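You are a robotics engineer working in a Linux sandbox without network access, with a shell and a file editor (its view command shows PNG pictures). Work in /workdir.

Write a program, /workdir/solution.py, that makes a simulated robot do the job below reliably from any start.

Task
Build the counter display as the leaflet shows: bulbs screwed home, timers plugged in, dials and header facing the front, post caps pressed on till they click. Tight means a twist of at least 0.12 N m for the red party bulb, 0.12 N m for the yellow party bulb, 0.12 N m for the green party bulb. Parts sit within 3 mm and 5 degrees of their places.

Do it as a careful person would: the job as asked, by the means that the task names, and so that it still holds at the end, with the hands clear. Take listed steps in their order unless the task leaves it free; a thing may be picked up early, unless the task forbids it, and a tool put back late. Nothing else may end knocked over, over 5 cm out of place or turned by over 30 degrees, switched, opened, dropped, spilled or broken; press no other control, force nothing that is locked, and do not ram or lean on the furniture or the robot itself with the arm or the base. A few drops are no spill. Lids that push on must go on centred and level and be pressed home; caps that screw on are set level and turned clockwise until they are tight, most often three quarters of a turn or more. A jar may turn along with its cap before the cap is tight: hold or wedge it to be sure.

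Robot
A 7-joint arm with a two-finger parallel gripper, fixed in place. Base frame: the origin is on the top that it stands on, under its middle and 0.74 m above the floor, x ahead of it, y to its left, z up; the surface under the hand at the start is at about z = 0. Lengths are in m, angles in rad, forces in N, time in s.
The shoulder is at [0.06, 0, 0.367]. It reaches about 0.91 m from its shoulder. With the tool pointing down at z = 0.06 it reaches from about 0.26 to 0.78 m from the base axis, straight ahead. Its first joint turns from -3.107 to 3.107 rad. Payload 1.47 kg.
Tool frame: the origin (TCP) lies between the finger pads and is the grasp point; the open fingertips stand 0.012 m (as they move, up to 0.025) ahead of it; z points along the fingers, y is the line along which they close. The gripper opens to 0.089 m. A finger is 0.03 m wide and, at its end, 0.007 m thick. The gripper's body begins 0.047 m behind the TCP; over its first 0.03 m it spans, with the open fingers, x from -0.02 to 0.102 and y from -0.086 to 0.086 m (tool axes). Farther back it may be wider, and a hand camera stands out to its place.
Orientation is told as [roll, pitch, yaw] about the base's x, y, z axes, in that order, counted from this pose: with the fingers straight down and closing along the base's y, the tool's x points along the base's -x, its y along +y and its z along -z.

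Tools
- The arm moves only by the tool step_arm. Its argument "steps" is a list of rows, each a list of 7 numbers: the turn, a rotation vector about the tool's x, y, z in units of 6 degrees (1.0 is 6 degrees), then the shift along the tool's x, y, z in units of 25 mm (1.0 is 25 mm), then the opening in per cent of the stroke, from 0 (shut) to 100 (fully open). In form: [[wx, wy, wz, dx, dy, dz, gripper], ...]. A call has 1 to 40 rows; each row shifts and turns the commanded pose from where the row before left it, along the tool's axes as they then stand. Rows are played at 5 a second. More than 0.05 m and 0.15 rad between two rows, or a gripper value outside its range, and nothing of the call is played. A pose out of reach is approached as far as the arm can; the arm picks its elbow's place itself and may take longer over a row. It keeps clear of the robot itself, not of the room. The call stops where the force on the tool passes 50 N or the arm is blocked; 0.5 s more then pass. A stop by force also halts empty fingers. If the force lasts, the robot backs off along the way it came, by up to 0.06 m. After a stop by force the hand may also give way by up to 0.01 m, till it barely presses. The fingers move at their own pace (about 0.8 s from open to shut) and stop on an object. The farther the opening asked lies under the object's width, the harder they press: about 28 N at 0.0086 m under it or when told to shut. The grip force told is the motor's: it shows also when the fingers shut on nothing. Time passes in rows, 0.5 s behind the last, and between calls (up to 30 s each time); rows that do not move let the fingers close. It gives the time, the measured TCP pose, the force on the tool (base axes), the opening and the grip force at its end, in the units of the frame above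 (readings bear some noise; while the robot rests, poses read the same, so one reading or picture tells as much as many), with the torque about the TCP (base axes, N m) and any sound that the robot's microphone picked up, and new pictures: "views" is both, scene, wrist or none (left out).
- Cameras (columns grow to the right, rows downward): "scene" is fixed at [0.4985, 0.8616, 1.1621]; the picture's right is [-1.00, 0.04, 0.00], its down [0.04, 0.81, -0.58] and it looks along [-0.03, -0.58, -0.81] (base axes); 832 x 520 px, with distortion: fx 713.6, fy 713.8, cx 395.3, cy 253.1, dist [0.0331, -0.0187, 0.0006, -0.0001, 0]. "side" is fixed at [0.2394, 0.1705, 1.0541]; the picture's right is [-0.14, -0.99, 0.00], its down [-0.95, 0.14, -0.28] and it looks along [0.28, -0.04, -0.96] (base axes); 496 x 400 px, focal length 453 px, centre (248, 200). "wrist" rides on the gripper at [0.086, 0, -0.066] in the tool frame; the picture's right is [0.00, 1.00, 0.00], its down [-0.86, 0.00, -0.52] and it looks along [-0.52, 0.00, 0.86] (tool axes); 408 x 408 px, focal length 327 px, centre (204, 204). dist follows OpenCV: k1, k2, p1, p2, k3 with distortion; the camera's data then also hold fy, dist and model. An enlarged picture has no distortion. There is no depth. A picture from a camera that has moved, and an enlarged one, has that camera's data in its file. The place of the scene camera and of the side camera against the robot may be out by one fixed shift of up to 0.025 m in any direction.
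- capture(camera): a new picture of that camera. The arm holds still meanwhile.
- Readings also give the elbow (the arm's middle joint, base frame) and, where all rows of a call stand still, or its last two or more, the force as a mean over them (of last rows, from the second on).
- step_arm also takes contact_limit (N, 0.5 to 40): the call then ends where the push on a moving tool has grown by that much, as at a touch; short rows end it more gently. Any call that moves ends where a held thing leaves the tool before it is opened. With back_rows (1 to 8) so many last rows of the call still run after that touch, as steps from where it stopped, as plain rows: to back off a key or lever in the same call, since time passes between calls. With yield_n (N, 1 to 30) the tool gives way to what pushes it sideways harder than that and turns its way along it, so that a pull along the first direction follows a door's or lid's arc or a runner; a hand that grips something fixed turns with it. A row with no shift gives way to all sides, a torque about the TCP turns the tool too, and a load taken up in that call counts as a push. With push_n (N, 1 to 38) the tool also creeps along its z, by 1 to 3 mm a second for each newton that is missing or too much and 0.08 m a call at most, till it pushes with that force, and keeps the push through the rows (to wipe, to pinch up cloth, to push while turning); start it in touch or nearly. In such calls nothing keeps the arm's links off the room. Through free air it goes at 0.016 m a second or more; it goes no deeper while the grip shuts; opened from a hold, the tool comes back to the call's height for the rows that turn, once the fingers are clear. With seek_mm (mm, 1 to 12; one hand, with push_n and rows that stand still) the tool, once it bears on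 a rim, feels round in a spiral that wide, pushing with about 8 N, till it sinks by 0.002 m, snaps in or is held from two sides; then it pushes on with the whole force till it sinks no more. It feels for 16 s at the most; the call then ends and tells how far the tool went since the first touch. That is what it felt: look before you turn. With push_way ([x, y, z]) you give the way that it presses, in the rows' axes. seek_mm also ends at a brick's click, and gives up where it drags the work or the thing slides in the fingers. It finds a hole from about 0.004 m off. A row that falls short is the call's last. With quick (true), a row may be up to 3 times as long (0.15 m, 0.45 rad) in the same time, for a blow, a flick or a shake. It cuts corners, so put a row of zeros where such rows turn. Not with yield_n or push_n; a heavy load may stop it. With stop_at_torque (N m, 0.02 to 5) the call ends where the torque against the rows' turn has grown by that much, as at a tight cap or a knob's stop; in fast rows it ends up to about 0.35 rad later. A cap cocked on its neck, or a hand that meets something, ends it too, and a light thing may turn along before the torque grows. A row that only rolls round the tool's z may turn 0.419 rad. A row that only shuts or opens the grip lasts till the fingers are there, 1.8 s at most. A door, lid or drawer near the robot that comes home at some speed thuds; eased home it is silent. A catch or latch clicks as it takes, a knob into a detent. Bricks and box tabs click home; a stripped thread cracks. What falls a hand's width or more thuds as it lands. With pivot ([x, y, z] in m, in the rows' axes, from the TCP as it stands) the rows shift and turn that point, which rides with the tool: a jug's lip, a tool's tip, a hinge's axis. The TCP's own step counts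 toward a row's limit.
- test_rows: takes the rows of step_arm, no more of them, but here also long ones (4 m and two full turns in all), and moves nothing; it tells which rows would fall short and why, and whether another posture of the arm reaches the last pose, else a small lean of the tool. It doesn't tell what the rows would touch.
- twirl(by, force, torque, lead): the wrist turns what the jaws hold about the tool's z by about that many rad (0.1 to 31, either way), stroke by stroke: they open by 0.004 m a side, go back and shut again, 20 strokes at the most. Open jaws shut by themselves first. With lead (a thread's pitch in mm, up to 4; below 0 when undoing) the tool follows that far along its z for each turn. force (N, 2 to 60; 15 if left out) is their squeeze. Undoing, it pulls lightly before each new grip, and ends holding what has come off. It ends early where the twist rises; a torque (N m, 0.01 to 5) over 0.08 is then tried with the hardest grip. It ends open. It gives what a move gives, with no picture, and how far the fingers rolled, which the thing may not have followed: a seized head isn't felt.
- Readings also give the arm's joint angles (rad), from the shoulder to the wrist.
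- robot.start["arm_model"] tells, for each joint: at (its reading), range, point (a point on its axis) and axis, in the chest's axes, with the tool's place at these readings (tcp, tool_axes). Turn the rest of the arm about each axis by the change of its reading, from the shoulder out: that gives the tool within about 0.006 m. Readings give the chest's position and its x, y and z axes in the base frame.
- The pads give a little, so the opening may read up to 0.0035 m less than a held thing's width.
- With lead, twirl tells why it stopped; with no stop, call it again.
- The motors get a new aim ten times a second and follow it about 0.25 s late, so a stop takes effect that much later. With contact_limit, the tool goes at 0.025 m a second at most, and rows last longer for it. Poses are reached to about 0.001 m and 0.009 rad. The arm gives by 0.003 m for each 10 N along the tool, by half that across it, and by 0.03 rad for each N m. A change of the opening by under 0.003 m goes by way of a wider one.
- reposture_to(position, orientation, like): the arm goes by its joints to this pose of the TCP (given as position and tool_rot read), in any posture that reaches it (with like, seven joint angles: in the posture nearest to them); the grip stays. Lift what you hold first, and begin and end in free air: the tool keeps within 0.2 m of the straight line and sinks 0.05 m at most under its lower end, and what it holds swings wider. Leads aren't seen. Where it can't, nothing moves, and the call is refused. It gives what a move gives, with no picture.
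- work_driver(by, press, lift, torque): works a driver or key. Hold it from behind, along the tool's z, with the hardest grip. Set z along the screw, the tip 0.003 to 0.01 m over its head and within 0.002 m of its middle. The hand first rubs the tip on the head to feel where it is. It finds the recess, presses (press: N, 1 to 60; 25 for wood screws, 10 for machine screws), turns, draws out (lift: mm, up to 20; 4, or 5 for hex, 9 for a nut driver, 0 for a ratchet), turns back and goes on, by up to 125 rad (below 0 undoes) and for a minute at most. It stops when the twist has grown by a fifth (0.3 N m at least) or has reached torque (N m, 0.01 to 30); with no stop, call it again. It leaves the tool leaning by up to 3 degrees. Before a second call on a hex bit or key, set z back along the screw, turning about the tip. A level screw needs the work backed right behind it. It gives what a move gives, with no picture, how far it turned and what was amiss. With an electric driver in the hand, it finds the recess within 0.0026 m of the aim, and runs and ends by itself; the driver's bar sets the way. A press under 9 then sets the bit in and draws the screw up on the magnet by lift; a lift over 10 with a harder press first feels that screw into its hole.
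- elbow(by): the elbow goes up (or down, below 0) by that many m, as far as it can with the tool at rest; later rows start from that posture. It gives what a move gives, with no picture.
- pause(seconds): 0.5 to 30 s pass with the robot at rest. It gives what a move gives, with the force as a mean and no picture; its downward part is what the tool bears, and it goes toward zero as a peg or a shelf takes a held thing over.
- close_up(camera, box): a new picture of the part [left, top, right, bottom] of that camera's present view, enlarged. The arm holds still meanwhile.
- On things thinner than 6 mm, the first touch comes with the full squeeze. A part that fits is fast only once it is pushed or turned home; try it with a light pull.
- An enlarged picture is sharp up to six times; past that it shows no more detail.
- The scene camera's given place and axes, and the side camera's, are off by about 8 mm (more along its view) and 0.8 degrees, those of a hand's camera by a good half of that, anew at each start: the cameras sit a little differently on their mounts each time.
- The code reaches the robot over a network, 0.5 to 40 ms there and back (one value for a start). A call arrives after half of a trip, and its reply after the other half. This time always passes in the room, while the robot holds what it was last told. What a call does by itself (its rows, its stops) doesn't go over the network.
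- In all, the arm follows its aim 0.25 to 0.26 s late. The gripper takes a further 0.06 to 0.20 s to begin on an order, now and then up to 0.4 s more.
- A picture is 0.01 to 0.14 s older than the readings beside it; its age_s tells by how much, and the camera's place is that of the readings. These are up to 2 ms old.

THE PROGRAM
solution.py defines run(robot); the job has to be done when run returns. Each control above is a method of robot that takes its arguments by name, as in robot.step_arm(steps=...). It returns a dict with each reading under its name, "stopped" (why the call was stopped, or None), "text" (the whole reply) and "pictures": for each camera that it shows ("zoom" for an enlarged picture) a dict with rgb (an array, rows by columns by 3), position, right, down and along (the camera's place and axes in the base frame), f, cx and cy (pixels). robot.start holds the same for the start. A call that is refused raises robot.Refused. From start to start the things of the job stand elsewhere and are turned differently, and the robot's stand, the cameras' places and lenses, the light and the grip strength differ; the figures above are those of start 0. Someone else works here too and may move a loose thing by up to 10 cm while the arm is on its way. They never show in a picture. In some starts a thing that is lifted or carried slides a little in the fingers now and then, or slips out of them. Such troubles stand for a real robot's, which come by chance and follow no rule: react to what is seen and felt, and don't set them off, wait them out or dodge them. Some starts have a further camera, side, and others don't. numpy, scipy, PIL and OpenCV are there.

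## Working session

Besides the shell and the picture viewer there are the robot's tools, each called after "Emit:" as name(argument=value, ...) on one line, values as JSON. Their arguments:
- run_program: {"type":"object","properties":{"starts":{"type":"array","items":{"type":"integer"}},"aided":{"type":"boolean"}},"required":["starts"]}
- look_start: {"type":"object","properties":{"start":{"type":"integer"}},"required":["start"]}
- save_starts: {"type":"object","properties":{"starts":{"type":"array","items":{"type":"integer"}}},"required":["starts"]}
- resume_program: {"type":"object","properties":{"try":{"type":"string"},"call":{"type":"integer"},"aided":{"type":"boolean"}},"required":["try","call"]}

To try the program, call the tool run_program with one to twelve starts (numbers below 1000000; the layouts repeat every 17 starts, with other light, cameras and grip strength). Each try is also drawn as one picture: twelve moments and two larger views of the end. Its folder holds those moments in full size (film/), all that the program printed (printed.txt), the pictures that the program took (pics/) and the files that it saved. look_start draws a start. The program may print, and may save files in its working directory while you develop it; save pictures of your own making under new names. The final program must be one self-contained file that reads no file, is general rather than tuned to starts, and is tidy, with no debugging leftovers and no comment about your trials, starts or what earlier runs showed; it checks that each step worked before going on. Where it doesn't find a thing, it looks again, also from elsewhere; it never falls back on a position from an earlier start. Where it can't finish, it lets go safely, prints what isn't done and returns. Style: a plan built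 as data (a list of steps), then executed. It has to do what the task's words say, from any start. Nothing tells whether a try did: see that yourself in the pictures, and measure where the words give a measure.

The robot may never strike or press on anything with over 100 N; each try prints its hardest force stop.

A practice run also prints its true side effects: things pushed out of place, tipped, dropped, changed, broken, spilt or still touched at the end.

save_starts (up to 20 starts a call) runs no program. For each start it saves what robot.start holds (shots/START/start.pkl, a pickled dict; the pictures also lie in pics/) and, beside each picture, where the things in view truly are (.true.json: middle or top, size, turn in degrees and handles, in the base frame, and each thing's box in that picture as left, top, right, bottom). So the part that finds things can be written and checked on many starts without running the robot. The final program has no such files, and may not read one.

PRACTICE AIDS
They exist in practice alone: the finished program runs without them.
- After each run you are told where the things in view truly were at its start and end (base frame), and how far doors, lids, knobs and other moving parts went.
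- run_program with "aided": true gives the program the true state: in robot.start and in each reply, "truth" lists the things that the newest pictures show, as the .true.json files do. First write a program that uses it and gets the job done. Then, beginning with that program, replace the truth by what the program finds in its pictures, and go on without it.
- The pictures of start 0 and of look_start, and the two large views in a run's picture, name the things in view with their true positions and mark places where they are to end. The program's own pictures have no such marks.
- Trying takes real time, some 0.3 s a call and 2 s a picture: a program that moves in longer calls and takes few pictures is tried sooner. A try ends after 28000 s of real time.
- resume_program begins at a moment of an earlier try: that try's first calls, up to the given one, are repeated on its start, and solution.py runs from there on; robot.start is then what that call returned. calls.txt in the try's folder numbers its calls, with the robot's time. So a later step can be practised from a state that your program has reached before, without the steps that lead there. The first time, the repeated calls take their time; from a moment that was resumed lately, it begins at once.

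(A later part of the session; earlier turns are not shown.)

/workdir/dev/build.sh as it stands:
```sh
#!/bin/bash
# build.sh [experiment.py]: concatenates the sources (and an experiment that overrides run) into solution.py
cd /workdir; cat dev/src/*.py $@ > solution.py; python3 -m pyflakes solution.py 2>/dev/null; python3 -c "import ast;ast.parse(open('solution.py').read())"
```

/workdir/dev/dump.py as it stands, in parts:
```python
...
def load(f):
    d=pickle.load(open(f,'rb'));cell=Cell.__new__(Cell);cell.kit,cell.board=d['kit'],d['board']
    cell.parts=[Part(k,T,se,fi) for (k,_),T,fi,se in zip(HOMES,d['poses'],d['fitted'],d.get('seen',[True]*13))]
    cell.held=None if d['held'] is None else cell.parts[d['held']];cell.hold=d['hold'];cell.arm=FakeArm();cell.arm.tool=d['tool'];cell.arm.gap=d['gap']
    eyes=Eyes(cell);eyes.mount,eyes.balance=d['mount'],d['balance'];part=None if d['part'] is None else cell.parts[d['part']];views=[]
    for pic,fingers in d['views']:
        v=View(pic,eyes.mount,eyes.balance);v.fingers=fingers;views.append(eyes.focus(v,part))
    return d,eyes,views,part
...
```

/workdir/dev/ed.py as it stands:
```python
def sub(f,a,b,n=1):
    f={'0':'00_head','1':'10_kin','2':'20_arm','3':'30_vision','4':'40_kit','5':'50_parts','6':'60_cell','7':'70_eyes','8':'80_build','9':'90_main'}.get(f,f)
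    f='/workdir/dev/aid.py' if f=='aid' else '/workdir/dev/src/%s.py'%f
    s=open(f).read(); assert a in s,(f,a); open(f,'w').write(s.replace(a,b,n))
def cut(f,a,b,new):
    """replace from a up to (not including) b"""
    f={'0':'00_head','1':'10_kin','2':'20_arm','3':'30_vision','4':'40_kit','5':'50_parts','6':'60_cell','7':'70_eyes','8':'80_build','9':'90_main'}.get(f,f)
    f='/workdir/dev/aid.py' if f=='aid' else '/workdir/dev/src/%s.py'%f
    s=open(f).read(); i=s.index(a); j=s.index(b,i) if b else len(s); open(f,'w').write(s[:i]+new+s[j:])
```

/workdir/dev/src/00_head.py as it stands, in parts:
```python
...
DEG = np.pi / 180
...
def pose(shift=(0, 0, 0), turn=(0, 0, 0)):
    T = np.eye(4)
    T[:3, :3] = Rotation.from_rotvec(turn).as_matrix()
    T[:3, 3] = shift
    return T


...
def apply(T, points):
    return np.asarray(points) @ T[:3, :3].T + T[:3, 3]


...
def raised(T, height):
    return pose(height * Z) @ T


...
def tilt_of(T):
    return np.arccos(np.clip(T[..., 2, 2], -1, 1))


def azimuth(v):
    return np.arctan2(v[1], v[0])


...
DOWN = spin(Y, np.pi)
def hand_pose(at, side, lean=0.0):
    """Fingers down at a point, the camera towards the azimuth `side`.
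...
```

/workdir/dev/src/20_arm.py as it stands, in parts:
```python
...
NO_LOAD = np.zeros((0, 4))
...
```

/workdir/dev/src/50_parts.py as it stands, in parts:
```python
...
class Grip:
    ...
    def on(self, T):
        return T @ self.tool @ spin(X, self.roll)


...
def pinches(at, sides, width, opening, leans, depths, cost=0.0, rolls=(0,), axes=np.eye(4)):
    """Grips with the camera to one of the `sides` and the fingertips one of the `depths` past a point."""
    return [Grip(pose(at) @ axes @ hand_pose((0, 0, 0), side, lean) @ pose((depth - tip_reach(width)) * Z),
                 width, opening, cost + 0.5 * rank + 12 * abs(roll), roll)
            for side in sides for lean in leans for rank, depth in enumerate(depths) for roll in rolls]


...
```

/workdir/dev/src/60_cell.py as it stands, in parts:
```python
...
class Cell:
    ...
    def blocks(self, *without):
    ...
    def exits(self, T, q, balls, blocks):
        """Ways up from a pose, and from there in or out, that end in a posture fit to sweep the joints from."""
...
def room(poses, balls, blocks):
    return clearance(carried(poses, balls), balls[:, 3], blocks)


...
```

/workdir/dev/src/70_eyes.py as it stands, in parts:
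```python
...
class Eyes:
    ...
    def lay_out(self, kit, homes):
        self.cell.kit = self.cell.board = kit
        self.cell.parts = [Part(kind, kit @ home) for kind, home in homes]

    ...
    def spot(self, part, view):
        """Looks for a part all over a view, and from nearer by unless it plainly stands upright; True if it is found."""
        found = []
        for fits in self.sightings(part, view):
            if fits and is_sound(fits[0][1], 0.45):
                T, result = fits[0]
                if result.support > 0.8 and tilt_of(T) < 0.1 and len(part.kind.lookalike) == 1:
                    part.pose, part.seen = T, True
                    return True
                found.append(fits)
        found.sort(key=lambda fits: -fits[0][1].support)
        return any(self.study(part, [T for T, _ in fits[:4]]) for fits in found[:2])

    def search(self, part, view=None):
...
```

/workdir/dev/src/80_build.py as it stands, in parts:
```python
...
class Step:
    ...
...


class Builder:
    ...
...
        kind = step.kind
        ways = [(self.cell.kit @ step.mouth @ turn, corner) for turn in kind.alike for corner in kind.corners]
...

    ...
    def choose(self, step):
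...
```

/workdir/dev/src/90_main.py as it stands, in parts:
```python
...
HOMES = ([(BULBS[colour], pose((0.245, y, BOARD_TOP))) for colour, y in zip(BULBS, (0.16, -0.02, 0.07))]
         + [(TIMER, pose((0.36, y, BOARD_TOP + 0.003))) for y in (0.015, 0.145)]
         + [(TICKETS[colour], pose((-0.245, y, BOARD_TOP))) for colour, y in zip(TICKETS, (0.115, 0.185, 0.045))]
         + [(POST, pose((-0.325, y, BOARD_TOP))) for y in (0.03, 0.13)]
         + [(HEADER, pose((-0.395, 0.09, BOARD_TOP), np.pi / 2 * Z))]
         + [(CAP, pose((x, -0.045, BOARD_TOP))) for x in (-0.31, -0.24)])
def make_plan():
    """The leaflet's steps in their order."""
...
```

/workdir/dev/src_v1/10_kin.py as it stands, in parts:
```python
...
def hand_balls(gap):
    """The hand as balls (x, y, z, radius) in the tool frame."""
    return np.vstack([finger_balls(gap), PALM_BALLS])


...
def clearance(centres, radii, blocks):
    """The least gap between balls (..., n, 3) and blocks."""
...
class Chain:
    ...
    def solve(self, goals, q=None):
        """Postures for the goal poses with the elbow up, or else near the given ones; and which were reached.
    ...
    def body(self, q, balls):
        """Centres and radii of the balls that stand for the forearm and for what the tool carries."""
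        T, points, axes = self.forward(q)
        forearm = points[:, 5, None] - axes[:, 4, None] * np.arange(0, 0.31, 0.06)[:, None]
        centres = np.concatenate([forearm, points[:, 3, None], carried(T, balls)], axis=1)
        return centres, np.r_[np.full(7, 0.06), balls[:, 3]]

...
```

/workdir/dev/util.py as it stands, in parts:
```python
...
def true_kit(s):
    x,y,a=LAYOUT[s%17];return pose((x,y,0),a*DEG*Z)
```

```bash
        return False


def misplacement(kind, T, goal):
    """How far a part is from its place, as a share of what is allowed."""
    distance = norm(apply(T, kind.anchor) - apply(goal, kind.anchor))
    return max(distance / 0.003, apart(T, goal)[1] / (5 * DEG))


''')
sub('7','            self.check_plinth(views[-1])\n','')
sub('2','''    def play(self''','''    def roll(self, angle, pace):
        """Rows that turn the hand about its own axis."""
        count = int(np.ceil(abs(angle) / pace))
        return [[0, 0, angle / count / (6 * DEG), 0, 0, 0, self.per_cent()]] * count

    def play(self''')
sub('2',"""        self.stopped = reply['stopped']
""","""        self.twist = reply['ft_torque'][2]
        self.stopped = reply['stopped']
""")
E
python3 /tmp/e.py && cat > dev/src/80_build.py <<'E'
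# ---------------------------------------------------------------- handling the parts

@dataclass
class Step:
    """Which kind of part goes where, and the methods that start it in its seat and bring it home.

    `mouth` is its pose in the kit frame as it enters its seat.
    """
    title: str
    kind: Kind
    mouth: np.ndarray
    start: str
    finish: str
    part: Part = None
    state: str = 'open'

    def goal(self, kit):
        return raised(kit @ self.mouth, -self.kind.sunk)


class Builder:
    HOVER, LIFT, APPROACH = 0.06, 0.04, 0.025

    def __init__(self, robot):
        self.arm = Arm(robot)
        self.cell = Cell(self.arm)
        self.eyes = Eyes(self.cell)
        self.grip = self.taken_from = None
        self.misses = []

    def perform(self, step):
        """Carries out a step, trying again when something goes wrong; True once it is seen to be done."""
        for _ in range(7):
            try:
                if step.state == 'open':
                    if not self.cell.held:
                        self.fetch(step)
                    getattr(self, step.start)(step)
                if step.state == 'started':
                    getattr(self, step.finish)(step)
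                self.confirm(step)
                return True
            except Trouble as trouble:
                print(f'{step.title}: {trouble}')
                if isinstance(trouble, Lost):
                    self.release().seen = False
        return False

    def confirm(self, step):
        """Looks whether the part is home.  If not, it is due for another push, or for a new start."""
        part, goal = step.part, step.goal(self.cell.kit)
        part.fitted = self.eyes.inspect(part, goal)
        if part.fitted:
            step.state = 'done'
            return
        if not part.seen:
            self.eyes.refind_plinth()
            self.eyes.search(part)
        x, y, z = apply(inv(step.goal(self.cell.kit)), part.pose[:3, 3])
        in_seat = np.hypot(x, y) < 0.004 and z < step.kind.sunk
        step.state = 'started' if in_seat and (step.state != 'pressed' or step.kind.clicks) else 'open'
        raise Trouble('it does not sit in its place')

    def look_over(self, plan):
        """Checks the whole display once more; gives the steps that have come undone."""
        cell, undone = self.cell, []
        cell.open_to(STROKE)
        views = [self.eyes.look_at(apply(cell.kit, (0, 0, 0.1)), 0.4, azimuth(cell.kit[:, 0]) + side, 35 * DEG, margin=0.04)
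                 for side in (-30 * DEG, -150 * DEG)]
        for step in plan:
            if not self.eyes.shows_home(step.part, step.goal(cell.kit), views):
                try:
                    self.confirm(step)
                except Trouble:
                    undone.append(step)
        return undone

    def stand_back(self):
        """Lays down what is still in the hand, and takes the hand away from the display."""
        if self.cell.held:
            self.set_down(self.taken_from)
        if self.cell.kit is not None:
            self.eyes.look_at(apply(self.cell.kit, 0.1 * Z), 0.4, margin=0.06)

    # ------------------------------------------------------------ picking up

    def rate_grips(self, part, grips, places, taking=False):
        """What each grip costs on each short way of the part (n, m, 4, 4), at whose first pose the hand comes or goes."""
        costs = np.zeros((len(grips), len(places)))
        openings = np.array([(grip.opening if taking else grip.width + 0.009, grip.width) for grip in grips])
        tools = np.array([grip.on(places) if taking else places @ grip.tool for grip in grips])
        for opening, width in np.unique(openings, axis=0):
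            rows = (openings == (opening, width)).all(1)
            paths = tools[rows].reshape(-1, *places.shape[1:])
            paths = np.concatenate([paths[:, :1] @ pose(-self.HOVER * Z), paths], axis=1)
            balls = np.vstack([hand_balls(opening), finger_balls(width)[:8]])
            costs[rows] = self.cell.rate(paths, balls, self.cell.blocks(part)).reshape(-1, len(places))
        for miss in self.misses:
            costs += norm(tools[:, :, 0, :3] - miss[:3], axis=2) @ (0.1, 0, 0.1, 1) < 0.02
        return costs + 0.7 * tilt_of(tools[:, :, 0] @ DOWN)

    def seatings(self, step):
        """The ways to seat a part: its pose at the mouth with the leading corner; and its way, from the seat outwards."""
        kind = step.kind
        ways = [(self.cell.kit @ step.mouth @ turn, corner) for turn in kind.alike for corner in kind.corners]
        return ways, np.array([[raised(mouth, -kind.depth), mouth @ kind.entering(corner, 0, -0.005),
                                mouth @ kind.entering(corner, 0, self.APPROACH)] for mouth, corner in ways])

    def takings(self, part):
        """The ways to take a part up: the cost, its pose, and the grip."""
        poses = part.pose @ np.array(part.kind.alike)
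        costs = self.rate_grips(part, part.kind.grips, np.stack([poses, raised(poses, self.LIFT)], axis=1), True)
        return [(row.min() + grip.cost, poses[row.argmin()], grip)
                for row, grip in zip(costs, part.kind.grips) if np.isfinite(row.min())]

    def direct_moves(self, step, part, takings):
        """Moves that lead straight to the seat: the cost, the part, its pose, the grip, and its pose at the end."""
        places = self.seatings(step)[1]
        costs = self.rate_grips(part, [grip for *_, grip in takings], places)
        return [(cost + row.min(), part, T, grip, places[row.argmin(), 0]) for (cost, T, grip), row in zip(takings, costs)]

    def stopovers(self, step, part, takings):
        """Moves that lay the part down in the open, and nearer to upright if that can be done."""
        kind, pairs, moves = step.kind, [], []
        for (cost, T, grip), (stage, rest), turn in itertools.product(takings, kind.rests, kind.alike):
            lean = tilt_of(rest @ turn @ grip.tool @ DOWN)
            if lean < 62 * DEG:
                pairs.append((cost + 6 * stage, lean, T, grip, rest @ turn))
        spots = np.array([pose(spot) @ self.cell.board @ turn for spot in self.cell.free_spots(part) for turn in turns(12)])
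        for cost, _, T, grip, rest in sorted(pairs, key=lambda pair: pair[0] + pair[1])[:12]:
            row = self.rate_grips(part, [grip], np.stack([spots @ rest, raised(spots @ rest, self.LIFT)], axis=1))[0]
            moves.append((cost + row.min(), part, T, grip, spots[row.argmin()] @ rest))
        return moves

    def choose(self, step):
        """The part to take next, the grip, and where to lay it down first if it cannot be seated like that."""
        parts = [part for part in self.cell.parts if part.kind is step.kind and not part.fitted]
        for part in parts:
            if not part.seen:
                self.eyes.search(part)
        if not any(part.seen for part in parts):
            raise Trouble('it is nowhere to be seen')
        takings = {part: self.takings(part) for part in parts if part.seen}
        for plan_moves in (self.direct_moves, self.stopovers):
            moves = [move for part, ways in takings.items() if ways for move in plan_moves(step, part, ways)]
            for cost, part, T, grip, end in sorted(moves, key=lambda move: move[0])[:8]:
                if np.isfinite(cost) and self.arm.can_reach(grip.on(T)) and self.arm.can_reach(end @ grip.tool):
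                    part.pose = T
                    return part, grip, end if plan_moves == self.stopovers else None
        self.eyes.review(parts[0].place)
        raise Trouble('there is no way to take hold of it')

    def fetch(self, step):
        """Picks a part up in a grip that will do for its seat."""
        cell, eyes = self.cell, self.eyes
        for _ in range(8):
            part, grip, stopover = self.choose(step)
            planned = part.pose
            cell.open_to(grip.opening)
            cell.travel(grip.on(planned) @ pose(-self.HOVER * Z))
            view = eyes.view()
            if not eyes.track(part, view):
                eyes.search(part, view)
            elif np.all(np.less(apart(grip.on(planned), grip.on(part.pose)), (0.006, 0.12))):
                step.part = part
                self.take(part, grip)
                if stopover is None:
                    return
                self.set_down(stopover)
        raise Trouble('it does not keep still')

    def take(self, part, grip):
        arm, target = self.arm, grip.on(part.pose)
        complaint = 'the hand met something on its way to the part'
        if arm.move(target @ pose(-0.05 * Z), target, pace=0.005, contact_limit=4):
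            hold = pose(apply(inv(arm.tool), target[:3, 3]) * (1, 0, 1)) @ inv(grip.tool)
            arm.set_opening(0.0)
            complaint = 'the fingers did not close on the part'
            if 0.55 * grip.width < arm.gap < grip.width + 0.002 + 0.04 * abs(grip.roll):
                self.grip, self.taken_from, arm.width = grip, part.pose, grip.width
                self.cell.carry(part, hold)
                if arm.move(raised(arm.tool, self.LIFT), pace=0.005, contact_limit=14):
                    return
                complaint = 'the part is stuck'
                self.release()
            arm.set_opening(grip.opening)
        self.misses.append(target)
        arm.glide(target @ pose(-self.HOVER * Z), pace=0.01)
        self.eyes.review(part.place)
        raise Trouble(complaint)

    # ------------------------------------------------------------ putting down

    def put(self, *poses, **options):
        """Moves the held part through poses; True if nothing stopped it."""
        return self.arm.move(*(T @ inv(self.cell.hold) for T in poses), **options)

    def sunk(self, mouth):
        return mouth[2, 3] - (self.arm.tool @ self.cell.hold)[2, 3]

    def release(self):
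        """Notes that the hand is empty, and gives the part that it held."""
        part, self.arm.width = self.cell.held, 0.0
        part.pose = self.arm.tool @ self.cell.hold
        self.cell.carry(None, None)
        return part

    def let_go(self):
        self.release()
        self.arm.set_opening(self.grip.width + 0.009)
        self.withdraw()

    def withdraw(self):
        arm = self.arm
        goal = arm.tool @ pose(-0.055 * Z)
        arm.glide(goal, pace=0.015)
        if apart(arm.tool, goal)[0] > 0.004:
            arm.glide(goal, pace=0.015)

    def set_down(self, T):
        """Lowers the held part to a pose till it touches, and lets go."""
        self.cell.travel(raised(T, self.LIFT) @ inv(self.cell.hold))
        self.put(raised(T, 0.01), pace=0.005, contact_limit=4)
        self.put(raised(T, -0.01), pace=0.002, contact_limit=3)
        self.let_go()

    # ------------------------------------------------------------ starting a part in its seat

    def line_up(self, step):
        """Brings the held part over its seat and looks at both; gives its pose at the mouth and the leading corner."""
        cell, eyes = self.cell, self.eyes
        for _ in range(4):
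            hold, kit, (ways, places) = cell.hold, cell.kit, self.seatings(step)
            costs = self.rate_grips(cell.held, [Grip(inv(hold), self.grip.width, 0, 0)], places)[0]
            if not np.isfinite(costs.min()):
                break
            mouth, corner = ways[costs.argmin()]
            cell.travel(places[costs.argmin(), -1] @ inv(hold))
            view = eyes.view()
            if not corner:
                eyes.check_hold(view)
            if not eyes.check_plinth(view):
                eyes.refind_plinth()
            elif np.all(np.less(apart(hold, cell.hold), (0.008, 0.06))):
                return cell.kit @ inv(kit) @ mouth, corner
        self.set_down(self.taken_from)
        raise Trouble('it lies badly in the hand')

    def push_in(self, step, mouth):
        """Pushes the part down as far as it goes with the force that suits it."""
        arm, kind = self.arm, step.kind
        if kind.depth - self.sunk(mouth) > 0.015:
            arm.move(raised(arm.tool, self.sunk(mouth) - kind.depth + 0.005), pace=0.005, contact_limit=kind.push)
        for _ in range(3):
            arm.move(raised(arm.tool, self.sunk(mouth) - kind.depth - 0.012), pace=0.002, contact_limit=kind.push)
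            if self.sunk(mouth) > kind.depth - (0.008 if kind.clicks else 0.002):
                break

    def lower_in(self, step):
        """Lowers the held part into the mouth of its seat, feeling for it if need be, and pushes it in."""
        arm, kind = self.arm, step.kind
        mouth, _ = self.line_up(step)
        along, arm.clicked = unit(np.cross(arm.tool[:3, 1], Z)), False
        for x, y in ((0, 0), (1, 0), (-1, 0), (0, 1), (0, -1), (2, 0), (-2, 0)):
            aim = pose(0.0018 * (x * along + y * np.cross(Z, along))) @ mouth
            self.put(raised(aim, 0.007), pace=0.008)
            self.put(raised(aim, -kind.probe), pace=0.0015, contact_limit=max(4, kind.push / 2))
            if self.sunk(mouth) > 0.6 * kind.probe:
                self.push_in(step, mouth)
                step.state = 'home' if (arm.clicked if kind.clicks else kind.depth == kind.sunk) else 'started'
                return self.let_go()
            self.put(raised(arm.tool @ self.cell.hold, 0.007))
        self.put(raised(mouth, self.APPROACH))
        self.set_down(self.taken_from)
        raise Trouble('it does not find its seat')

    def slide_in(self, step):
        """Hooks one lower corner of a card into its groove, brings it up to the groove's end, levels it and lowers it."""
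        arm, kind = self.arm, step.kind
        mouth, corner = self.line_up(step)

        def hang(inset, height, slope=1.0, **options):
            return self.put(pose(aside * mouth[:3, 1]) @ mouth @ kind.entering(corner, inset, height, slope), **options)

        def corner_place():
            x, _, z = apply(inv(mouth) @ arm.tool @ self.cell.hold, corner * kind.HALF * X)
            return kind.HALF - corner * x, z

        height = -kind.HOOK
        for aside in (0, 0.001, -0.001, 0):
            hang(0.004, 0.008, pace=0.008)
            if hang(0.004, height, pace=0.0015, contact_limit=3.5):
                break
        else:
            height = corner_place()[1] + 0.004
            hang(0.004, height)
        stops = [np.inf]
        while len(stops) < 5 and not hang(-0.007, height, pace=0.0007, contact_limit=1 + len(stops) / 2):
            stops.append(corner_place()[0])
            if abs(stops[-1]) < 0.0012 or abs(stops[-1] - stops[-2]) < 0.0007:
                hang(stops[-1] + 0.0007, height, 0, turn=kind.SLOPE / 10, contact_limit=4)
                hang(stops[-1] + 0.0007, max(-0.02, 0.003 - kind.depth), 0, pace=0.002, contact_limit=4)
                if self.sunk(mouth) > 0.003:
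                    self.push_in(step, mouth)
                break
        if self.sunk(mouth) > 0.65 * kind.depth:
            step.state = 'home'
            return self.let_go()
        arm.glide(raised(arm.tool, max(self.sunk(mouth), 0) + 0.03), pace=0.008)
        self.set_down(self.taken_from)
        raise Trouble('it does not find its groove')

    # ------------------------------------------------------------ bringing a part home

    def press_home(self, step):
        """Presses on the middle of the part's top with the tips of the shut fingers."""
        arm, cell, kind = self.arm, self.cell, step.kind
        cell.open_to(0.0)
        top = apply(step.goal(np.eye(4)), kind.top)
        leans = [spin(axis, lean) for axis in (X, Y) for lean in both_ways(0, 12, 24, 36)]
        tools = np.array([cell.kit @ hand_pose(top, side) @ lean @ pose(-tip_reach(0) * Z)
                          for side in (0, np.pi) for lean in leans])
        costs = cell.rate(np.stack([raised(tools, 0.04), tools], axis=1), hand_balls(0), cell.blocks(step.part), -0.002)
        tool = tools[np.argmin(costs + 3 * tilt_of(tools @ DOWN))]
        above = raised(tool, 0.025 + step.part.pose[2, 3] - step.goal(cell.kit)[2, 3])
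        cell.travel(above)
        arm.move(raised(tool, -0.01), pace=0.003, contact_limit=4)
        arm.move(raised(tool, -0.02), pace=0.001, contact_limit=kind.press - 6)
        step.state, step.part.pose = 'pressed', step.goal(cell.kit)
        arm.glide(raised(above, 0.02), pace=0.015)
        cell.open_to(0.06)

    def screw_home(self, step):
        """Turns a bulb clockwise, stroke by stroke, till it is tight; the camera keeps away from the robot."""
        arm, cell, kind = self.arm, self.cell, step.kind
        swing, wide, firm, twist = 1.5, 2 * kind.RADIUS + 0.012, 2 * kind.RADIUS - 0.0045, 0.2
        globe = apply(raised(step.goal(cell.kit), 0.006), kind.anchor)
        tool = hand_pose(globe, azimuth(globe - arm.chain.shoulder) + swing)
        cell.open_to(wide)
        cell.travel(raised(tool, self.HOVER))
        arm.picture()
        if not arm.move(tool, pace=0.005, contact_limit=4):
            self.withdraw()
            return
        for _ in range(12):
            arm.opening = firm
            nudge_in = [[0, 0, 0, 0, 0, 0.0007 / 0.025, arm.per_cent()]]
            tight = not arm.play(arm.still() + nudge_in + arm.roll(2 * swing, 0.2), stop_at_torque=twist)
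            tight = tight and not arm.play(arm.roll(0.5, 0.04), stop_at_torque=twist)
            arm.set_opening(wide)
            if tight:
                step.state, step.part.pose = 'home', step.goal(cell.kit)
                return self.withdraw()
            back = wrap(azimuth(tool[:, 0]) - azimuth(arm.tool[:, 0]) - swing) + swing
            arm.play(arm.roll(-back, 0.4))
            arm.glide(tool)
        self.withdraw()
        raise Trouble('it does not get tight')


E
cat > /tmp/e.py <<'E'
import sys; sys.path.insert(0,'/workdir/dev')
from ed import *
cut('9','def make_plan','',r'''def make_plan():
    """The leaflet's steps in their order."""
    return ([Step(f'screw in the {colour} bulb', BULBS[colour], pose(top), 'lower_in', 'screw_home')
             for colour, top in zip(BULBS, LAMPS)]
            + [Step(f'plug in the {side} timer', TIMER, pose(top), 'lower_in', 'press_home')
               for side, top in zip(SIDES, OUTLETS)]
            + [Step(f'slot in the {colour} ticket', TICKETS[colour], pose(top), 'slide_in', 'press_home')
               for colour, top in zip(TICKETS, SLOTS)]
            + [Step(f'stand up the {side} post', POST, pose(top) @ turn, 'lower_in', 'press_home')
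               for side, top, turn in zip(SIDES, SLEEVES, turns(2))]
            + [Step('slide in the header', HEADER, pose((0, SLEEVES[0][1], POST_TOP)), 'slide_in', 'press_home')]
            + [Step(f'press on the {side} cap', CAP, pose((*top[:2], POST_TOP)), 'lower_in', 'press_home')
               for side, top in zip(SIDES, SLEEVES)])


def build(builder, plan):
    builder.eyes.survey(HOMES)
    if all(builder.perform(step) for step in plan):
        for step in builder.look_over(plan):
            builder.perform(step)


def run(robot):
    plan, builder = make_plan(), Builder(robot)
    for stage in (lambda: build(builder, plan), builder.stand_back):
        try:
            stage()
        except (Trouble, robot.Refused) as trouble:
            print(f'Stopped: {trouble}')
    left = [step.title for step in plan if step.state != 'done']
    print('Not done: ' + '; '.join(left) if left else 'The display is built.')
''')
sub('6','''found.append((*spots[gaps.argmax(), :2], BOARD_TOP))
            gaps[norm(spots - found[-1], axis=1) < 0.1] = -1
        return found''','''found.append(spots[gaps.argmax()] * (1, 1, 0) + BOARD_TOP * Z)
            gaps[norm(spots - found[-1], axis=1) < 0.1] = -1
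        return found''')
sub('8','pose(spot) @ self.cell.board @ turn for','pose(spot) @ turn for')
# aid
cut('aid','_spot=Eyes.spot','_view=Eyes.view',r'''_track=Eyes.track
def track(self,part,view):
    dump('spot',self,[view],part);r=_track(self,part,view);q=settle([view],part.kind,part.pose,0)[1]
    print(' spot',view.n,NAMES[part.kind],r,SPY.err(part),'sup %.2f n %d'%(q.support,q.count));return r
Eyes.track=track
_spot=Eyes.spot
def spot(self,part,view):
    t=time.process_time();r=_spot(self,part,view);print(' find',view.n,NAMES[part.kind],r,SPY.err(part),'cpu %.1f'%(time.process_time()-t));return r
Eyes.spot=spot
_study=Eyes.study
def study(self,part,guesses):
    n=SPY.n;r=_study(self,part,guesses);vs=[v for v in DUMP if v.n>n];dump('study',self,vs,part);q=settle(vs,part.kind,part.pose,0)[1]
    print(' study',SPY.n,NAMES[part.kind],r,SPY.err(part),'sup %.2f n %d'%(q.support,q.count));return r
Eyes.study=study
''')
sub('aid',"fitted=[p.fitted for p in cell.parts],","fitted=[p.fitted for p in cell.parts],seen=[p.seen for p in cell.parts],")
sub('aid',"k=self.cell.kit;_cp(self,view);","k=self.cell.kit;r=_cp(self,view);")
sub('aid',"Eyes.check_plinth=cp","    return r\nEyes.check_plinth=cp")
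cut('aid',"wrap_method(Builder,'choose'","_mis=",r'''wrap_method(Builder,'choose',lambda s,r,step:print(' choose',SPY.n,'lean %d seat %d roll %d w %d'%(round(tilt_of(r[1].on(r[0].pose)@DOWN)/DEG),round(tilt_of(r[1].tool@DOWN)/DEG),round(r[1].roll/DEG),1000*r[1].width),'' if r[2] is None else 'stopover %s tilt %d'%(SPY.kit(r[2][:3,3]),tilt_of(r[2])/DEG)))
wrap_method(Builder,'push_in',lambda s,r,step,mouth:print(' sunk',SPY.n,'%.1f of %.1f'%(1000*s.sunk(mouth),1000*step.kind.depth)))
_play=Arm.play
def play(self,rows,**k):
    r=_play(self,rows,**k)
    if 'stop_at_torque' in k: print(' stroke' if r else ' tight',SPY.n,'twist %.2f'%self.twist,'F',self.force,'gap %.1f'%(1000*self.gap),'q7 %.2f'%self.q[6],'tcp',1000*apply(inv(SPY.builder.cell.kit),self.tool[:3,3]),[t['centre'][2] for t in SPY.things if 'bulb' in t['name'] and norm(t['centre']-self.tool[:3,3])<.04])
    return r
Arm.play=play
''')
cut('aid','def run(robot):','',r'''_perform=Builder.perform
def perform(self,step):
    if ONLY and not any(w in step.title for w in ONLY): return True
    print('==',step.title,'call',SPY.n,'t=%.0f'%SPY.time)
    r=_perform(self,step)
    if not r and self.cell.held: self.set_down(self.taken_from)
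    return True
Builder.perform=perform
def run(robot):
    builder=setup(robot);plan=make_plan();bad=[]
    try:
        builder.eyes.survey(HOMES)
        for step in plan: builder.perform(step)
        if all(s.state=='done' for s in plan):
            print('== look over call',SPY.n)
            for step in builder.look_over(plan): builder.perform(step)
        builder.stand_back()
    except Exception as e: traceback.print_exc(file=__import__('sys').stdout,limit=-3);bad.append(repr(e))
    print(' '*2900+'NOT DONE',[s.title for s in plan if s.state!='done' and (not ONLY or any(w in s.title for w in ONLY))],bad,'calls',SPY.n,'real',round(time.time()-SPY.t0),'cpu',round(time.process_time()),'pics',SPY.pics)
ONLY=()
''')
s=open('/workdir/dev/dump.py').read()
s=s.replace("Part(k,T,fi) for (k,_),T,fi in zip(HOMES,d['poses'],d['fitted'])","Part(k,T,se,fi) for (k,_),T,fi,se in zip(HOMES,d['poses'],d['fitted'],d.get('seen',[True]*13))")
open('/workdir/dev/dump.py','w').write(s)
s=open('/workdir/dev/brief.py').read()
s=s.replace("elif w=='choose': show='None' in s","elif w=='choose': show='stopover' in s\n        elif w=='stroke': show=np.abs(vec(s,'F')).max()>6\n        elif w=='tight': show=False\n        elif w in('find','study'): show=' False ' in s or np.abs(vec(s,'err')).max()>(7 if w=='find' else 2)")
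s=s.replace("show=' False ' in s or (np.abs(vec(s,'err')).max()>(2 if began else 5))","show=(' False ' in s and began) or (' True ' in s and np.abs(vec(s,'err')).max()>(2 if began else 8))")
open('/workdir/dev/brief.py','w').write(s)
E
python3 /tmp/e.py && bash dev/build.sh && cat > /tmp/a.py <<'E'
import sys; sys.path.insert(0,'/workdir/dev')
from dump import *
ims=[]
for f in ['runs/017_start3/d0005_spot3.pkl','runs/017_start2/d0005_spot3.pkl','runs/017_start14/d0021_spot0.pkl','runs/017_start14/d0025_spot0.pkl']:
    d,e,vs,p=load(f);items=[];v=vs[0]
    for q in e.cell.parts[:5]:
        print(NAMES[q.kind],e.track(q,v),end='; ')
    print()
    for q in e.cell.parts[:5]:
      if not q.seen and (q is p or 'd0005' in f):
        t=time.time()
        for fits in e.sightings(q,v):
            print(' ',NAMES[q.kind],[(round(tilt_of(T)/DEG),round(azimuth(T[:,0])/DEG),round(r.support,2),r.count) for T,r in fits[:4]],err(d,q,fits[0][0]) if fits else '','%.1f'%(time.time()-t))
            if fits and fits[0][1].support>.5: items.append((q.kind.outline,fits[0][0]))
    v.screens=[];ims.append(draw(v,items,k=1.2,gamma=.9))
tile(ims,4)
E
python3 /tmp/a.py
```

```text
red party bulb True; yellow party bulb True; green party bulb True; dial timer False; dial timer False; 
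  dial timer [(0, 13, np.float64(0.92), 93), (15, 13, np.float64(0.71), 72), (174, -168, np.float64(0.62), 38), (174, 12, np.float64(0.62), 38)] err(own) [ 0.63 -1.32 -1.12] turn [ 0.05 -0.27  0.9 ] tilt/0 3.6
  dial timer [(91, 98, np.float64(0.76), 51), (89, 174, np.float64(0.58), 43), (85, 5, np.float64(0.52), 36), (95, 99, np.float64(0.45), 36)] err(own) [-0.86  1.18 -3.05] turn [107.55 -34.76 105.91] tilt/90 7.6
  dial timer [(91, 99, np.float64(0.76), 51), (91, -137, np.float64(0.68), 39), (89, -42, np.float64(0.61), 34), (173, -10, np.float64(0.47), 27)] err(own) [-0.86  1.17 -3.05] turn [107.56 -34.76 105.9 ] tilt/90 10.7
  dial timer [(5, -91, np.float64(0.16), 16), (56, 52, np.float64(0.21), 12), (53, -116, np.float64(0.13), 14), (28, 63, np.float64(0.14), 13)] err(own) [ 88.69 194.37   0.33] turn [  -4.27    2.92 -102.62] tilt/0 14.2
  dial timer [(0, 13, np.float64(0.92), 93), (15, 13, np.float64(0.71), 72), (174, -168, np.float64(0.62), 38), (174, 12, np.float64(0.62), 38)] err(own) [ 0.63 -1.32 -1.12] turn [ 0.05 -0.27  0.9 ] tilt/0 4.6
  dial timer [(91, 98, np.float64(0.76), 51), (89, 174, np.float64(0.58), 43), (85, 5, np.float64(0.52), 36), (95, 99, np.float64(0.45), 36)] err(own) [-0.86  1.18 -3.05] turn [107.55 -34.76 105.91] tilt/90 8.0
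  dial timer [(91, 99, np.float64(0.76), 51), (91, -137, np.float64(0.68), 39), (89, -42, np.float64(0.61), 34), (173, -10, np.float64(0.47), 27)] err(own) [-0.86  1.17 -3.05] turn [107.56 -34.76 105.9 ] tilt/90 11.9
  dial timer [(5, -91, np.float64(0.16), 16), (56, 52, np.float64(0.21), 12), (53, -116, np.float64(0.13), 14), (28, 63, np.float64(0.14), 13)] err(own) [ 88.69 194.37   0.33] turn [  -4.27    2.92 -102.62] tilt/0 15.8
red party bulb True; yellow party bulb True; green party bulb True; dial timer True; dial timer False; 
  dial timer [(93, 79, np.float64(0.4), 25), (88, 99, np.float64(0.4), 25), (89, 135, np.float64(0.38), 19), (93, -79, np.float64(0.35), 18)] err(own) [-30.05 -38.38  11.7 ] turn [ -20.15 -127.41  121.98] tilt/0 3.2
  dial timer [(1, -45, np.float64(0.84), 84), (176, -46, np.float64(0.61), 38), (176, 134, np.float64(0.61), 38), (55, -36, np.float64(0.47), 44)] err(own) [-0.2  -0.88 -1.69] turn [0.8  1.07 0.45] tilt/0 8.0
  dial timer [(95, -77, np.float64(0.46), 21), (1, 166, np.float64(0.38), 23), (95, 109, np.float64(0.41), 20), (87, 132, np.float64(0.4), 19)] err(own) [-58.16 213.47   5.58] turn [-92.53  24.95 -25.44] tilt/0 12.1
  dial timer [(46, -94, np.float64(0.38), 38), (49, -40, np.float64(0.28), 21), (87, 131, np.float64(0.17), 8), (19, 107, np.float64(0.13), 7)] err(own) [-56.48   8.53  -7.48] turn [-2.38 46.33 -2.26] tilt/0 15.0
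red party bulb False; yellow party bulb True; green party bulb True; dial timer True; dial timer True; 
red party bulb False; yellow party bulb True; green party bulb True; dial timer True; dial timer True; 
  red party bulb [(75, -128, np.float64(0.82), 79), (76, -91, np.float64(0.6), 58), (71, -40, np.float64(0.76), 42), (60, -176, np.float64(0.56), 54)] err(own) [-7.93  5.01 -4.42] turn [ 72.32 -23.55 -30.09] tilt/72 1.0
```

View /tmp/m.png

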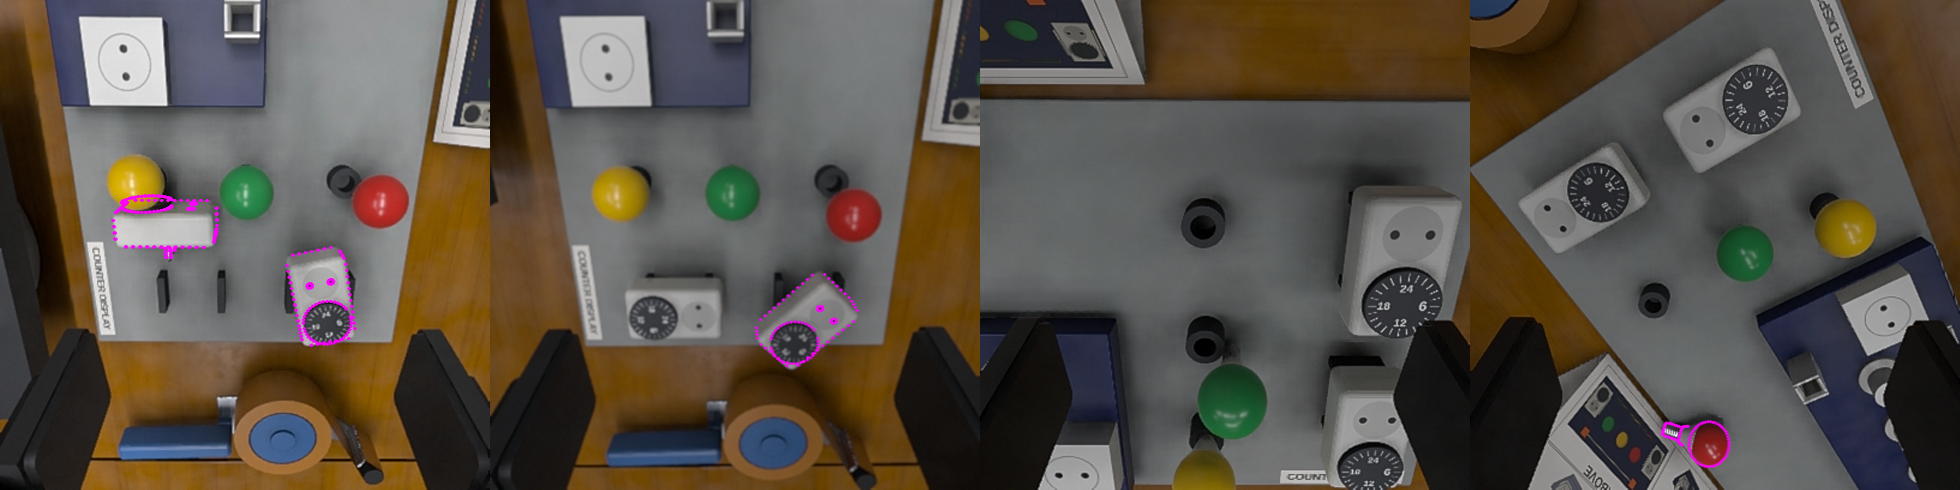

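```bash
cd /workdir && cat > /tmp/e.py <<'E'
import sys; sys.path.insert(0,'/workdir/dev')
from ed import *
sub('7','''                found.append(fits)
''','''                found.append(fits)
                if result.support > 0.7:
                    break
''')
E
python3 /tmp/e.py; bash dev/build.sh; cat > dev/plan_test.py <<'E'
from util import *
class R:
    def __init__(s,n): s.start=pickle.load(open(f'/workdir/shots/{n}/start.pkl','rb'))
def make(n):
    b=Builder(R(n));b.arm.can_reach=lambda T:True;b.eyes.lay_out(true_kit(n),HOMES)
    def no(*a): pass
    b.eyes.review=no;return b
def desc(b,r):
    p,g,s=r;return 'lean %d seat %d w%d d%.0f%s'%(round(tilt_of(g.on(p.pose)@DOWN)/DEG),round(tilt_of(g.tool@DOWN)/DEG),1000*g.width,g.cost*10,'' if s is None else ' STOP %s tilt %d'%((1000*apply(inv(b.cell.kit),s[:3,3])[:2]).round(),tilt_of(s)/DEG))
def through(b,step,part=None):
    out=[]
    for k in range(4):
        t=time.time()
        try: r=b.choose(step)
        except Trouble as e: out.append('FAIL');break
        out.append(desc(b,r)+' (%.0fs)'%(time.time()-t))
        if r[2] is None: break
        r[0].pose=r[2]
    else: out.append('LOOP')
    return out,r[0] if 'FAIL' not in out else None
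if __name__=='__main__':
  for n in map(int,sys.argv[1:]):
    b=make(n);print('layout',n,end=': ')
    for step in make_plan():
        out,p=through(b,step);print(step.title.split()[-1],*out,end=' | ')
        if p: p.pose=step.goal(b.cell.kit);p.fitted=True
        if step.finish=='screw_home':
            globe=apply(raised(step.goal(b.cell.kit),.006),step.kind.anchor);o=azimuth(globe-b.arm.chain.shoulder)
            T=np.array([hand_pose(globe,o+s) for s in (1.5,0,-1.5,-2)]);q,ok=b.arm.chain.solve(T)
            print('screw',ok.all(),'%.0f'%(1000*room(T,hand_balls(.056),b.cell.blocks(p)).min()),len(b.cell.exits(raised(T[0],.06),q[0],hand_balls(.056),b.cell.blocks())),end=' | ')
    print()
E
cd dev; (python3 plan_test.py 0 6 2 > /tmp/o1 2>&1 &  python3 plan_test.py 3 7 14 > /tmp/o2 2>&1; wait); cat /tmp/o1 /tmp/o2
```

```text
layout 0: bulb lean 0 seat 0 w45 d0 (1s) | screw True 24 52 | bulb lean 15 seat 15 w45 d0 (1s) | screw True 12 46 | bulb lean 0 seat 0 w45 d0 (2s) | screw True 14 44 | timer lean 0 seat 0 w52 d0 (3s) | timer lean 0 seat 0 w52 d0 (2s) | ticket lean 12 seat 12 w3 d0 (0s) | ticket lean 0 seat 0 w3 d0 (1s) | ticket lean 12 seat 12 w3 d0 (0s) | post lean 12 seat 12 w16 d0 (1s) | post lean 12 seat 12 w16 d0 (1s) | header lean 31 seat 30 w3 d19 (2s) | cap lean 0 seat 0 w23 d5 (2s) | cap lean 0 seat 0 w23 d5 (1s) | 
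layout 6: bulb lean 0 seat 0 w45 d0 (1s) | screw True 24 48 | bulb lean 15 seat 15 w45 d0 (1s) | screw True 13 44 | bulb lean 0 seat 0 w45 d0 (1s) | screw True 16 40 | timer lean 0 seat 0 w52 d0 (3s) | timer lean 0 seat 0 w52 d0 (2s) | ticket lean 0 seat 0 w3 d0 (0s) | ticket lean 0 seat 0 w3 d0 (1s) | ticket lean 0 seat 0 w3 d0 (0s) | post lean 0 seat 0 w16 d0 (1s) | post lean 0 seat 0 w16 d0 (1s) | header lean 30 seat 30 w3 d0 (2s) | cap lean 0 seat 0 w23 d5 (2s) | cap lean 0 seat 0 w23 d5 (1s) | 
layout 2: bulb lean 0 seat 0 w45 d0 (2s) | screw True 24 38 | bulb lean 15 seat 15 w45 d0 (2s) | screw True 13 34 | bulb lean 15 seat 15 w45 d0 (2s) | screw True 12 28 | timer lean 0 seat 0 w52 d0 (3s) | timer lean 15 seat 15 w52 d2 (2s) | ticket lean 0 seat 0 w3 d0 (1s) | ticket lean 12 seat 12 w3 d5 (1s) | ticket lean 0 seat 0 w3 d0 STOP [-220.  160.] tilt 0 (2s) lean 24 seat 24 w3 d5 (1s) | post lean 0 seat 0 w16 d0 (1s) | post lean 0 seat 0 w16 d0 (1s) | header lean 0 seat 0 w3 d0 (3s) | cap lean 0 seat 0 w23 d5 (2s) | cap lean 0 seat 0 w23 d5 (1s) | 
layout 3: bulb lean 0 seat 0 w45 d0 (1s) | screw True 24 50 | bulb lean 15 seat 15 w45 d0 (1s) | screw True 12 46 | bulb lean 0 seat 0 w45 d0 (2s) | screw True 14 42 | timer lean 0 seat 0 w52 d0 (4s) | timer lean 15 seat 15 w52 d2 (2s) | ticket lean 12 seat 12 w3 d0 (1s) | ticket lean 0 seat 0 w3 d0 (1s) | ticket lean 0 seat 0 w3 d0 (0s) | post lean 0 seat 0 w16 d0 (1s) | post lean 12 seat 12 w16 d0 (0s) | header lean 17 seat 15 w3 d19 (1s) | cap lean 0 seat 0 w23 d5 (2s) | cap lean 0 seat 0 w23 d5 (1s) | 
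layout 7: bulb lean 15 seat 15 w45 d0 (1s) | screw True 24 32 | bulb lean 0 seat 0 w45 d0 (1s) | screw True 12 38 | bulb lean 0 seat 0 w45 d0 (1s) | screw True 12 42 | timer lean 15 seat 15 w52 d2 (4s) | timer lean 0 seat 0 w52 d0 (2s) | ticket lean 12 seat 12 w3 d0 (1s) | ticket lean 0 seat 0 w3 d0 (1s) | ticket lean 0 seat 0 w3 d0 (0s) | post lean 0 seat 0 w16 d0 (1s) | post lean 0 seat 0 w16 d0 (1s) | header lean 0 seat 0 w3 d0 (2s) | cap lean 15 seat 15 w23 d5 (1s) | cap lean 15 seat 15 w23 d10 (1s) | 
layout 14: bulb lean 15 seat 15 w45 d0 (2s) | screw True 24 32 | bulb lean 15 seat 15 w45 d0 (2s) | screw True 13 28 | bulb lean 15 seat 15 w45 d0 (1s) | screw True 12 28 | timer lean 0 seat 0 w52 d0 (3s) | timer lean 15 seat 15 w52 d2 (2s) | ticket lean 0 seat 0 w3 d0 STOP [-60. 160.] tilt 0 (2s) lean 24 seat 24 w3 d5 (1s) | ticket lean 0 seat 0 w3 d0 STOP [-220.  160.] tilt 0 (3s) lean 0 seat 0 w3 d0 STOP [-220.  160.] tilt 0 (3s) lean 0 seat 0 w3 d0 STOP [-220.  160.] tilt 0 (3s) lean 0 seat 0 w3 d0 STOP [-220.  160.] tilt 0 (2s) LOOP | ticket lean 24 seat 24 w3 d10 (0s) | post lean 0 seat 0 w16 d0 (1s) | post lean 0 seat 0 w16 d0 (0s) | header lean 0 seat 0 w3 d0 (2s) | cap lean 0 seat 0 w23 d5 (2s) | cap lean 0 seat 0 w23 d5 (1s) | 
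```

```bash
cd /workdir/dev && cat > /tmp/a.py <<'E'
import sys; sys.path.insert(0,'/workdir/dev')
from plan_test import *
for n,k in((14,5),(14,6),(14,7),(2,7)):
  b=make(n);plan=make_plan()
  for st in plan[:k]:
    p=[p for p in b.cell.parts if p.kind is st.kind and not p.fitted][0];p.pose=st.goal(b.cell.kit);p.fitted=True
  st=plan[k];p=[p for p in b.cell.parts if p.kind is st.kind][0];ways,places=b.seatings(st);bl=b.cell.blocks(p);ch=b.arm.chain
  print(n,st.title)
  for side in(0,np.pi):
    for lean in (-48,-40,-32,-24,24,32,40,48):
      g=pinches(.027*Z,[side],.003,.014,[lean*DEG],[0.002 if abs(lean)>30 else .006])[0];o=[]
      T=p.pose@g.tool;pk=room(np.array([T,T@pose(-.06*Z),raised(T,.04)]),hand_balls(.014),bl).min()
      for pl in places:
        P=pl@g.tool;P=np.concatenate([P[:1]@pose(-.06*Z),P]);q,ok=ch.solve(P)
        o.append('gap %s ok %s body %.0f q4 %.2f q5 %.1f q7 %.1f'%((1000*room(P,hand_balls(.012),bl)).astype(int),ok*1,1000*clearance(*ch.body(q,NO_LOAD),bl).min(),q[:,3].max(),q[1,4],q[1,6]))
      if pk>-.003 and ('1 1 1' in o[0]+o[1]): print('  side %d lean %d pick %.0f'%(side/DEG,lean,1000*pk),*o,sep=' | ')
E
python3 /tmp/a.py
```

```text
14 slot in the red ticket
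  side 0 lean -48 pick 4 | gap [-2 -7 13 13] ok [1 1 0 0] body -10 q4 3.22 q5 1.3 q7 -0.1 | gap [ -2  -7 -27   0] ok [1 1 1 1] body 30 q4 3.07 q5 1.3 q7 -0.1
  side 0 lean -40 pick 10 | gap [ 2  2 16 16] ok [1 1 0 0] body -23 q4 3.22 q5 1.4 q7 -0.0 | gap [  2   2 -10   3] ok [1 1 1 1] body -4 q4 3.21 q5 1.4 q7 -0.0
  side 0 lean -32 pick 11 | gap [ 3  9 15 15] ok [0 1 0 0] body -10 q4 3.22 q5 1.5 q7 0.2 | gap [3 9 1 4] ok [0 1 1 1] body -6 q4 3.22 q5 1.5 q7 0.2
  side 180 lean 48 pick 9 | gap [ 4 -7 13 13] ok [1 1 0 0] body -10 q4 3.22 q5 1.3 q7 3.0 | gap [  4  -7 -10   2] ok [1 1 1 0] body 30 q4 3.07 q5 1.3 q7 3.0
14 slot in the yellow ticket
  side 0 lean -48 pick 4 | gap [ -5 -21  -9   5] ok [1 1 1 1] body -8 q4 3.22 q5 0.8 q7 -0.0 | gap [ -5 -21 -20 -21] ok [1 1 1 1] body 64 q4 2.95 q5 0.8 q7 -0.0
  side 0 lean -40 pick 10 | gap [ 12 -21   2   2] ok [1 1 0 0] body -9 q4 3.22 q5 0.9 q7 0.0 | gap [ 12 -21 -19 -21] ok [1 1 1 1] body 37 q4 3.05 q5 0.9 q7 0.0
  side 0 lean -32 pick 11 | gap [ 22 -13   2   2] ok [1 1 0 0] body -25 q4 3.22 q5 1.0 q7 0.2 | gap [ 22 -13 -21  -8] ok [1 1 1 1] body 10 q4 3.15 q5 1.0 q7 0.2
14 slot in the green ticket
  side 0 lean -24 pick -3 | gap [23  7 15 22] ok [1 1 0 0] body -26 q4 3.22 q5 0.7 q7 0.2 | gap [23  7  8 27] ok [1 1 1 1] body 22 q4 3.11 q5 0.7 q7 0.2
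  side 180 lean 24 pick 6 | gap [23  7 15 22] ok [1 1 0 0] body -26 q4 3.22 q5 0.7 q7 -2.9 | gap [23  7  8 27] ok [1 1 1 1] body 22 q4 3.11 q5 0.7 q7 -2.9
  side 180 lean 32 pick 6 | gap [15  9 17 31] ok [1 1 0 0] body -9 q4 3.22 q5 0.6 q7 -3.0 | gap [15  9  2 23] ok [1 1 1 1] body 52 q4 3.00 q5 0.6 q7 -3.0
  side 180 lean 40 pick -2 | gap [ 7  6 17 34] ok [1 1 1 1] body 16 q4 3.14 q5 0.6 q7 -3.0 | gap [ 7  6 -2 19] ok [1 1 0 1] body 82 q4 2.89 q5 0.6 q7 -3.0
2 slot in the green ticket
```

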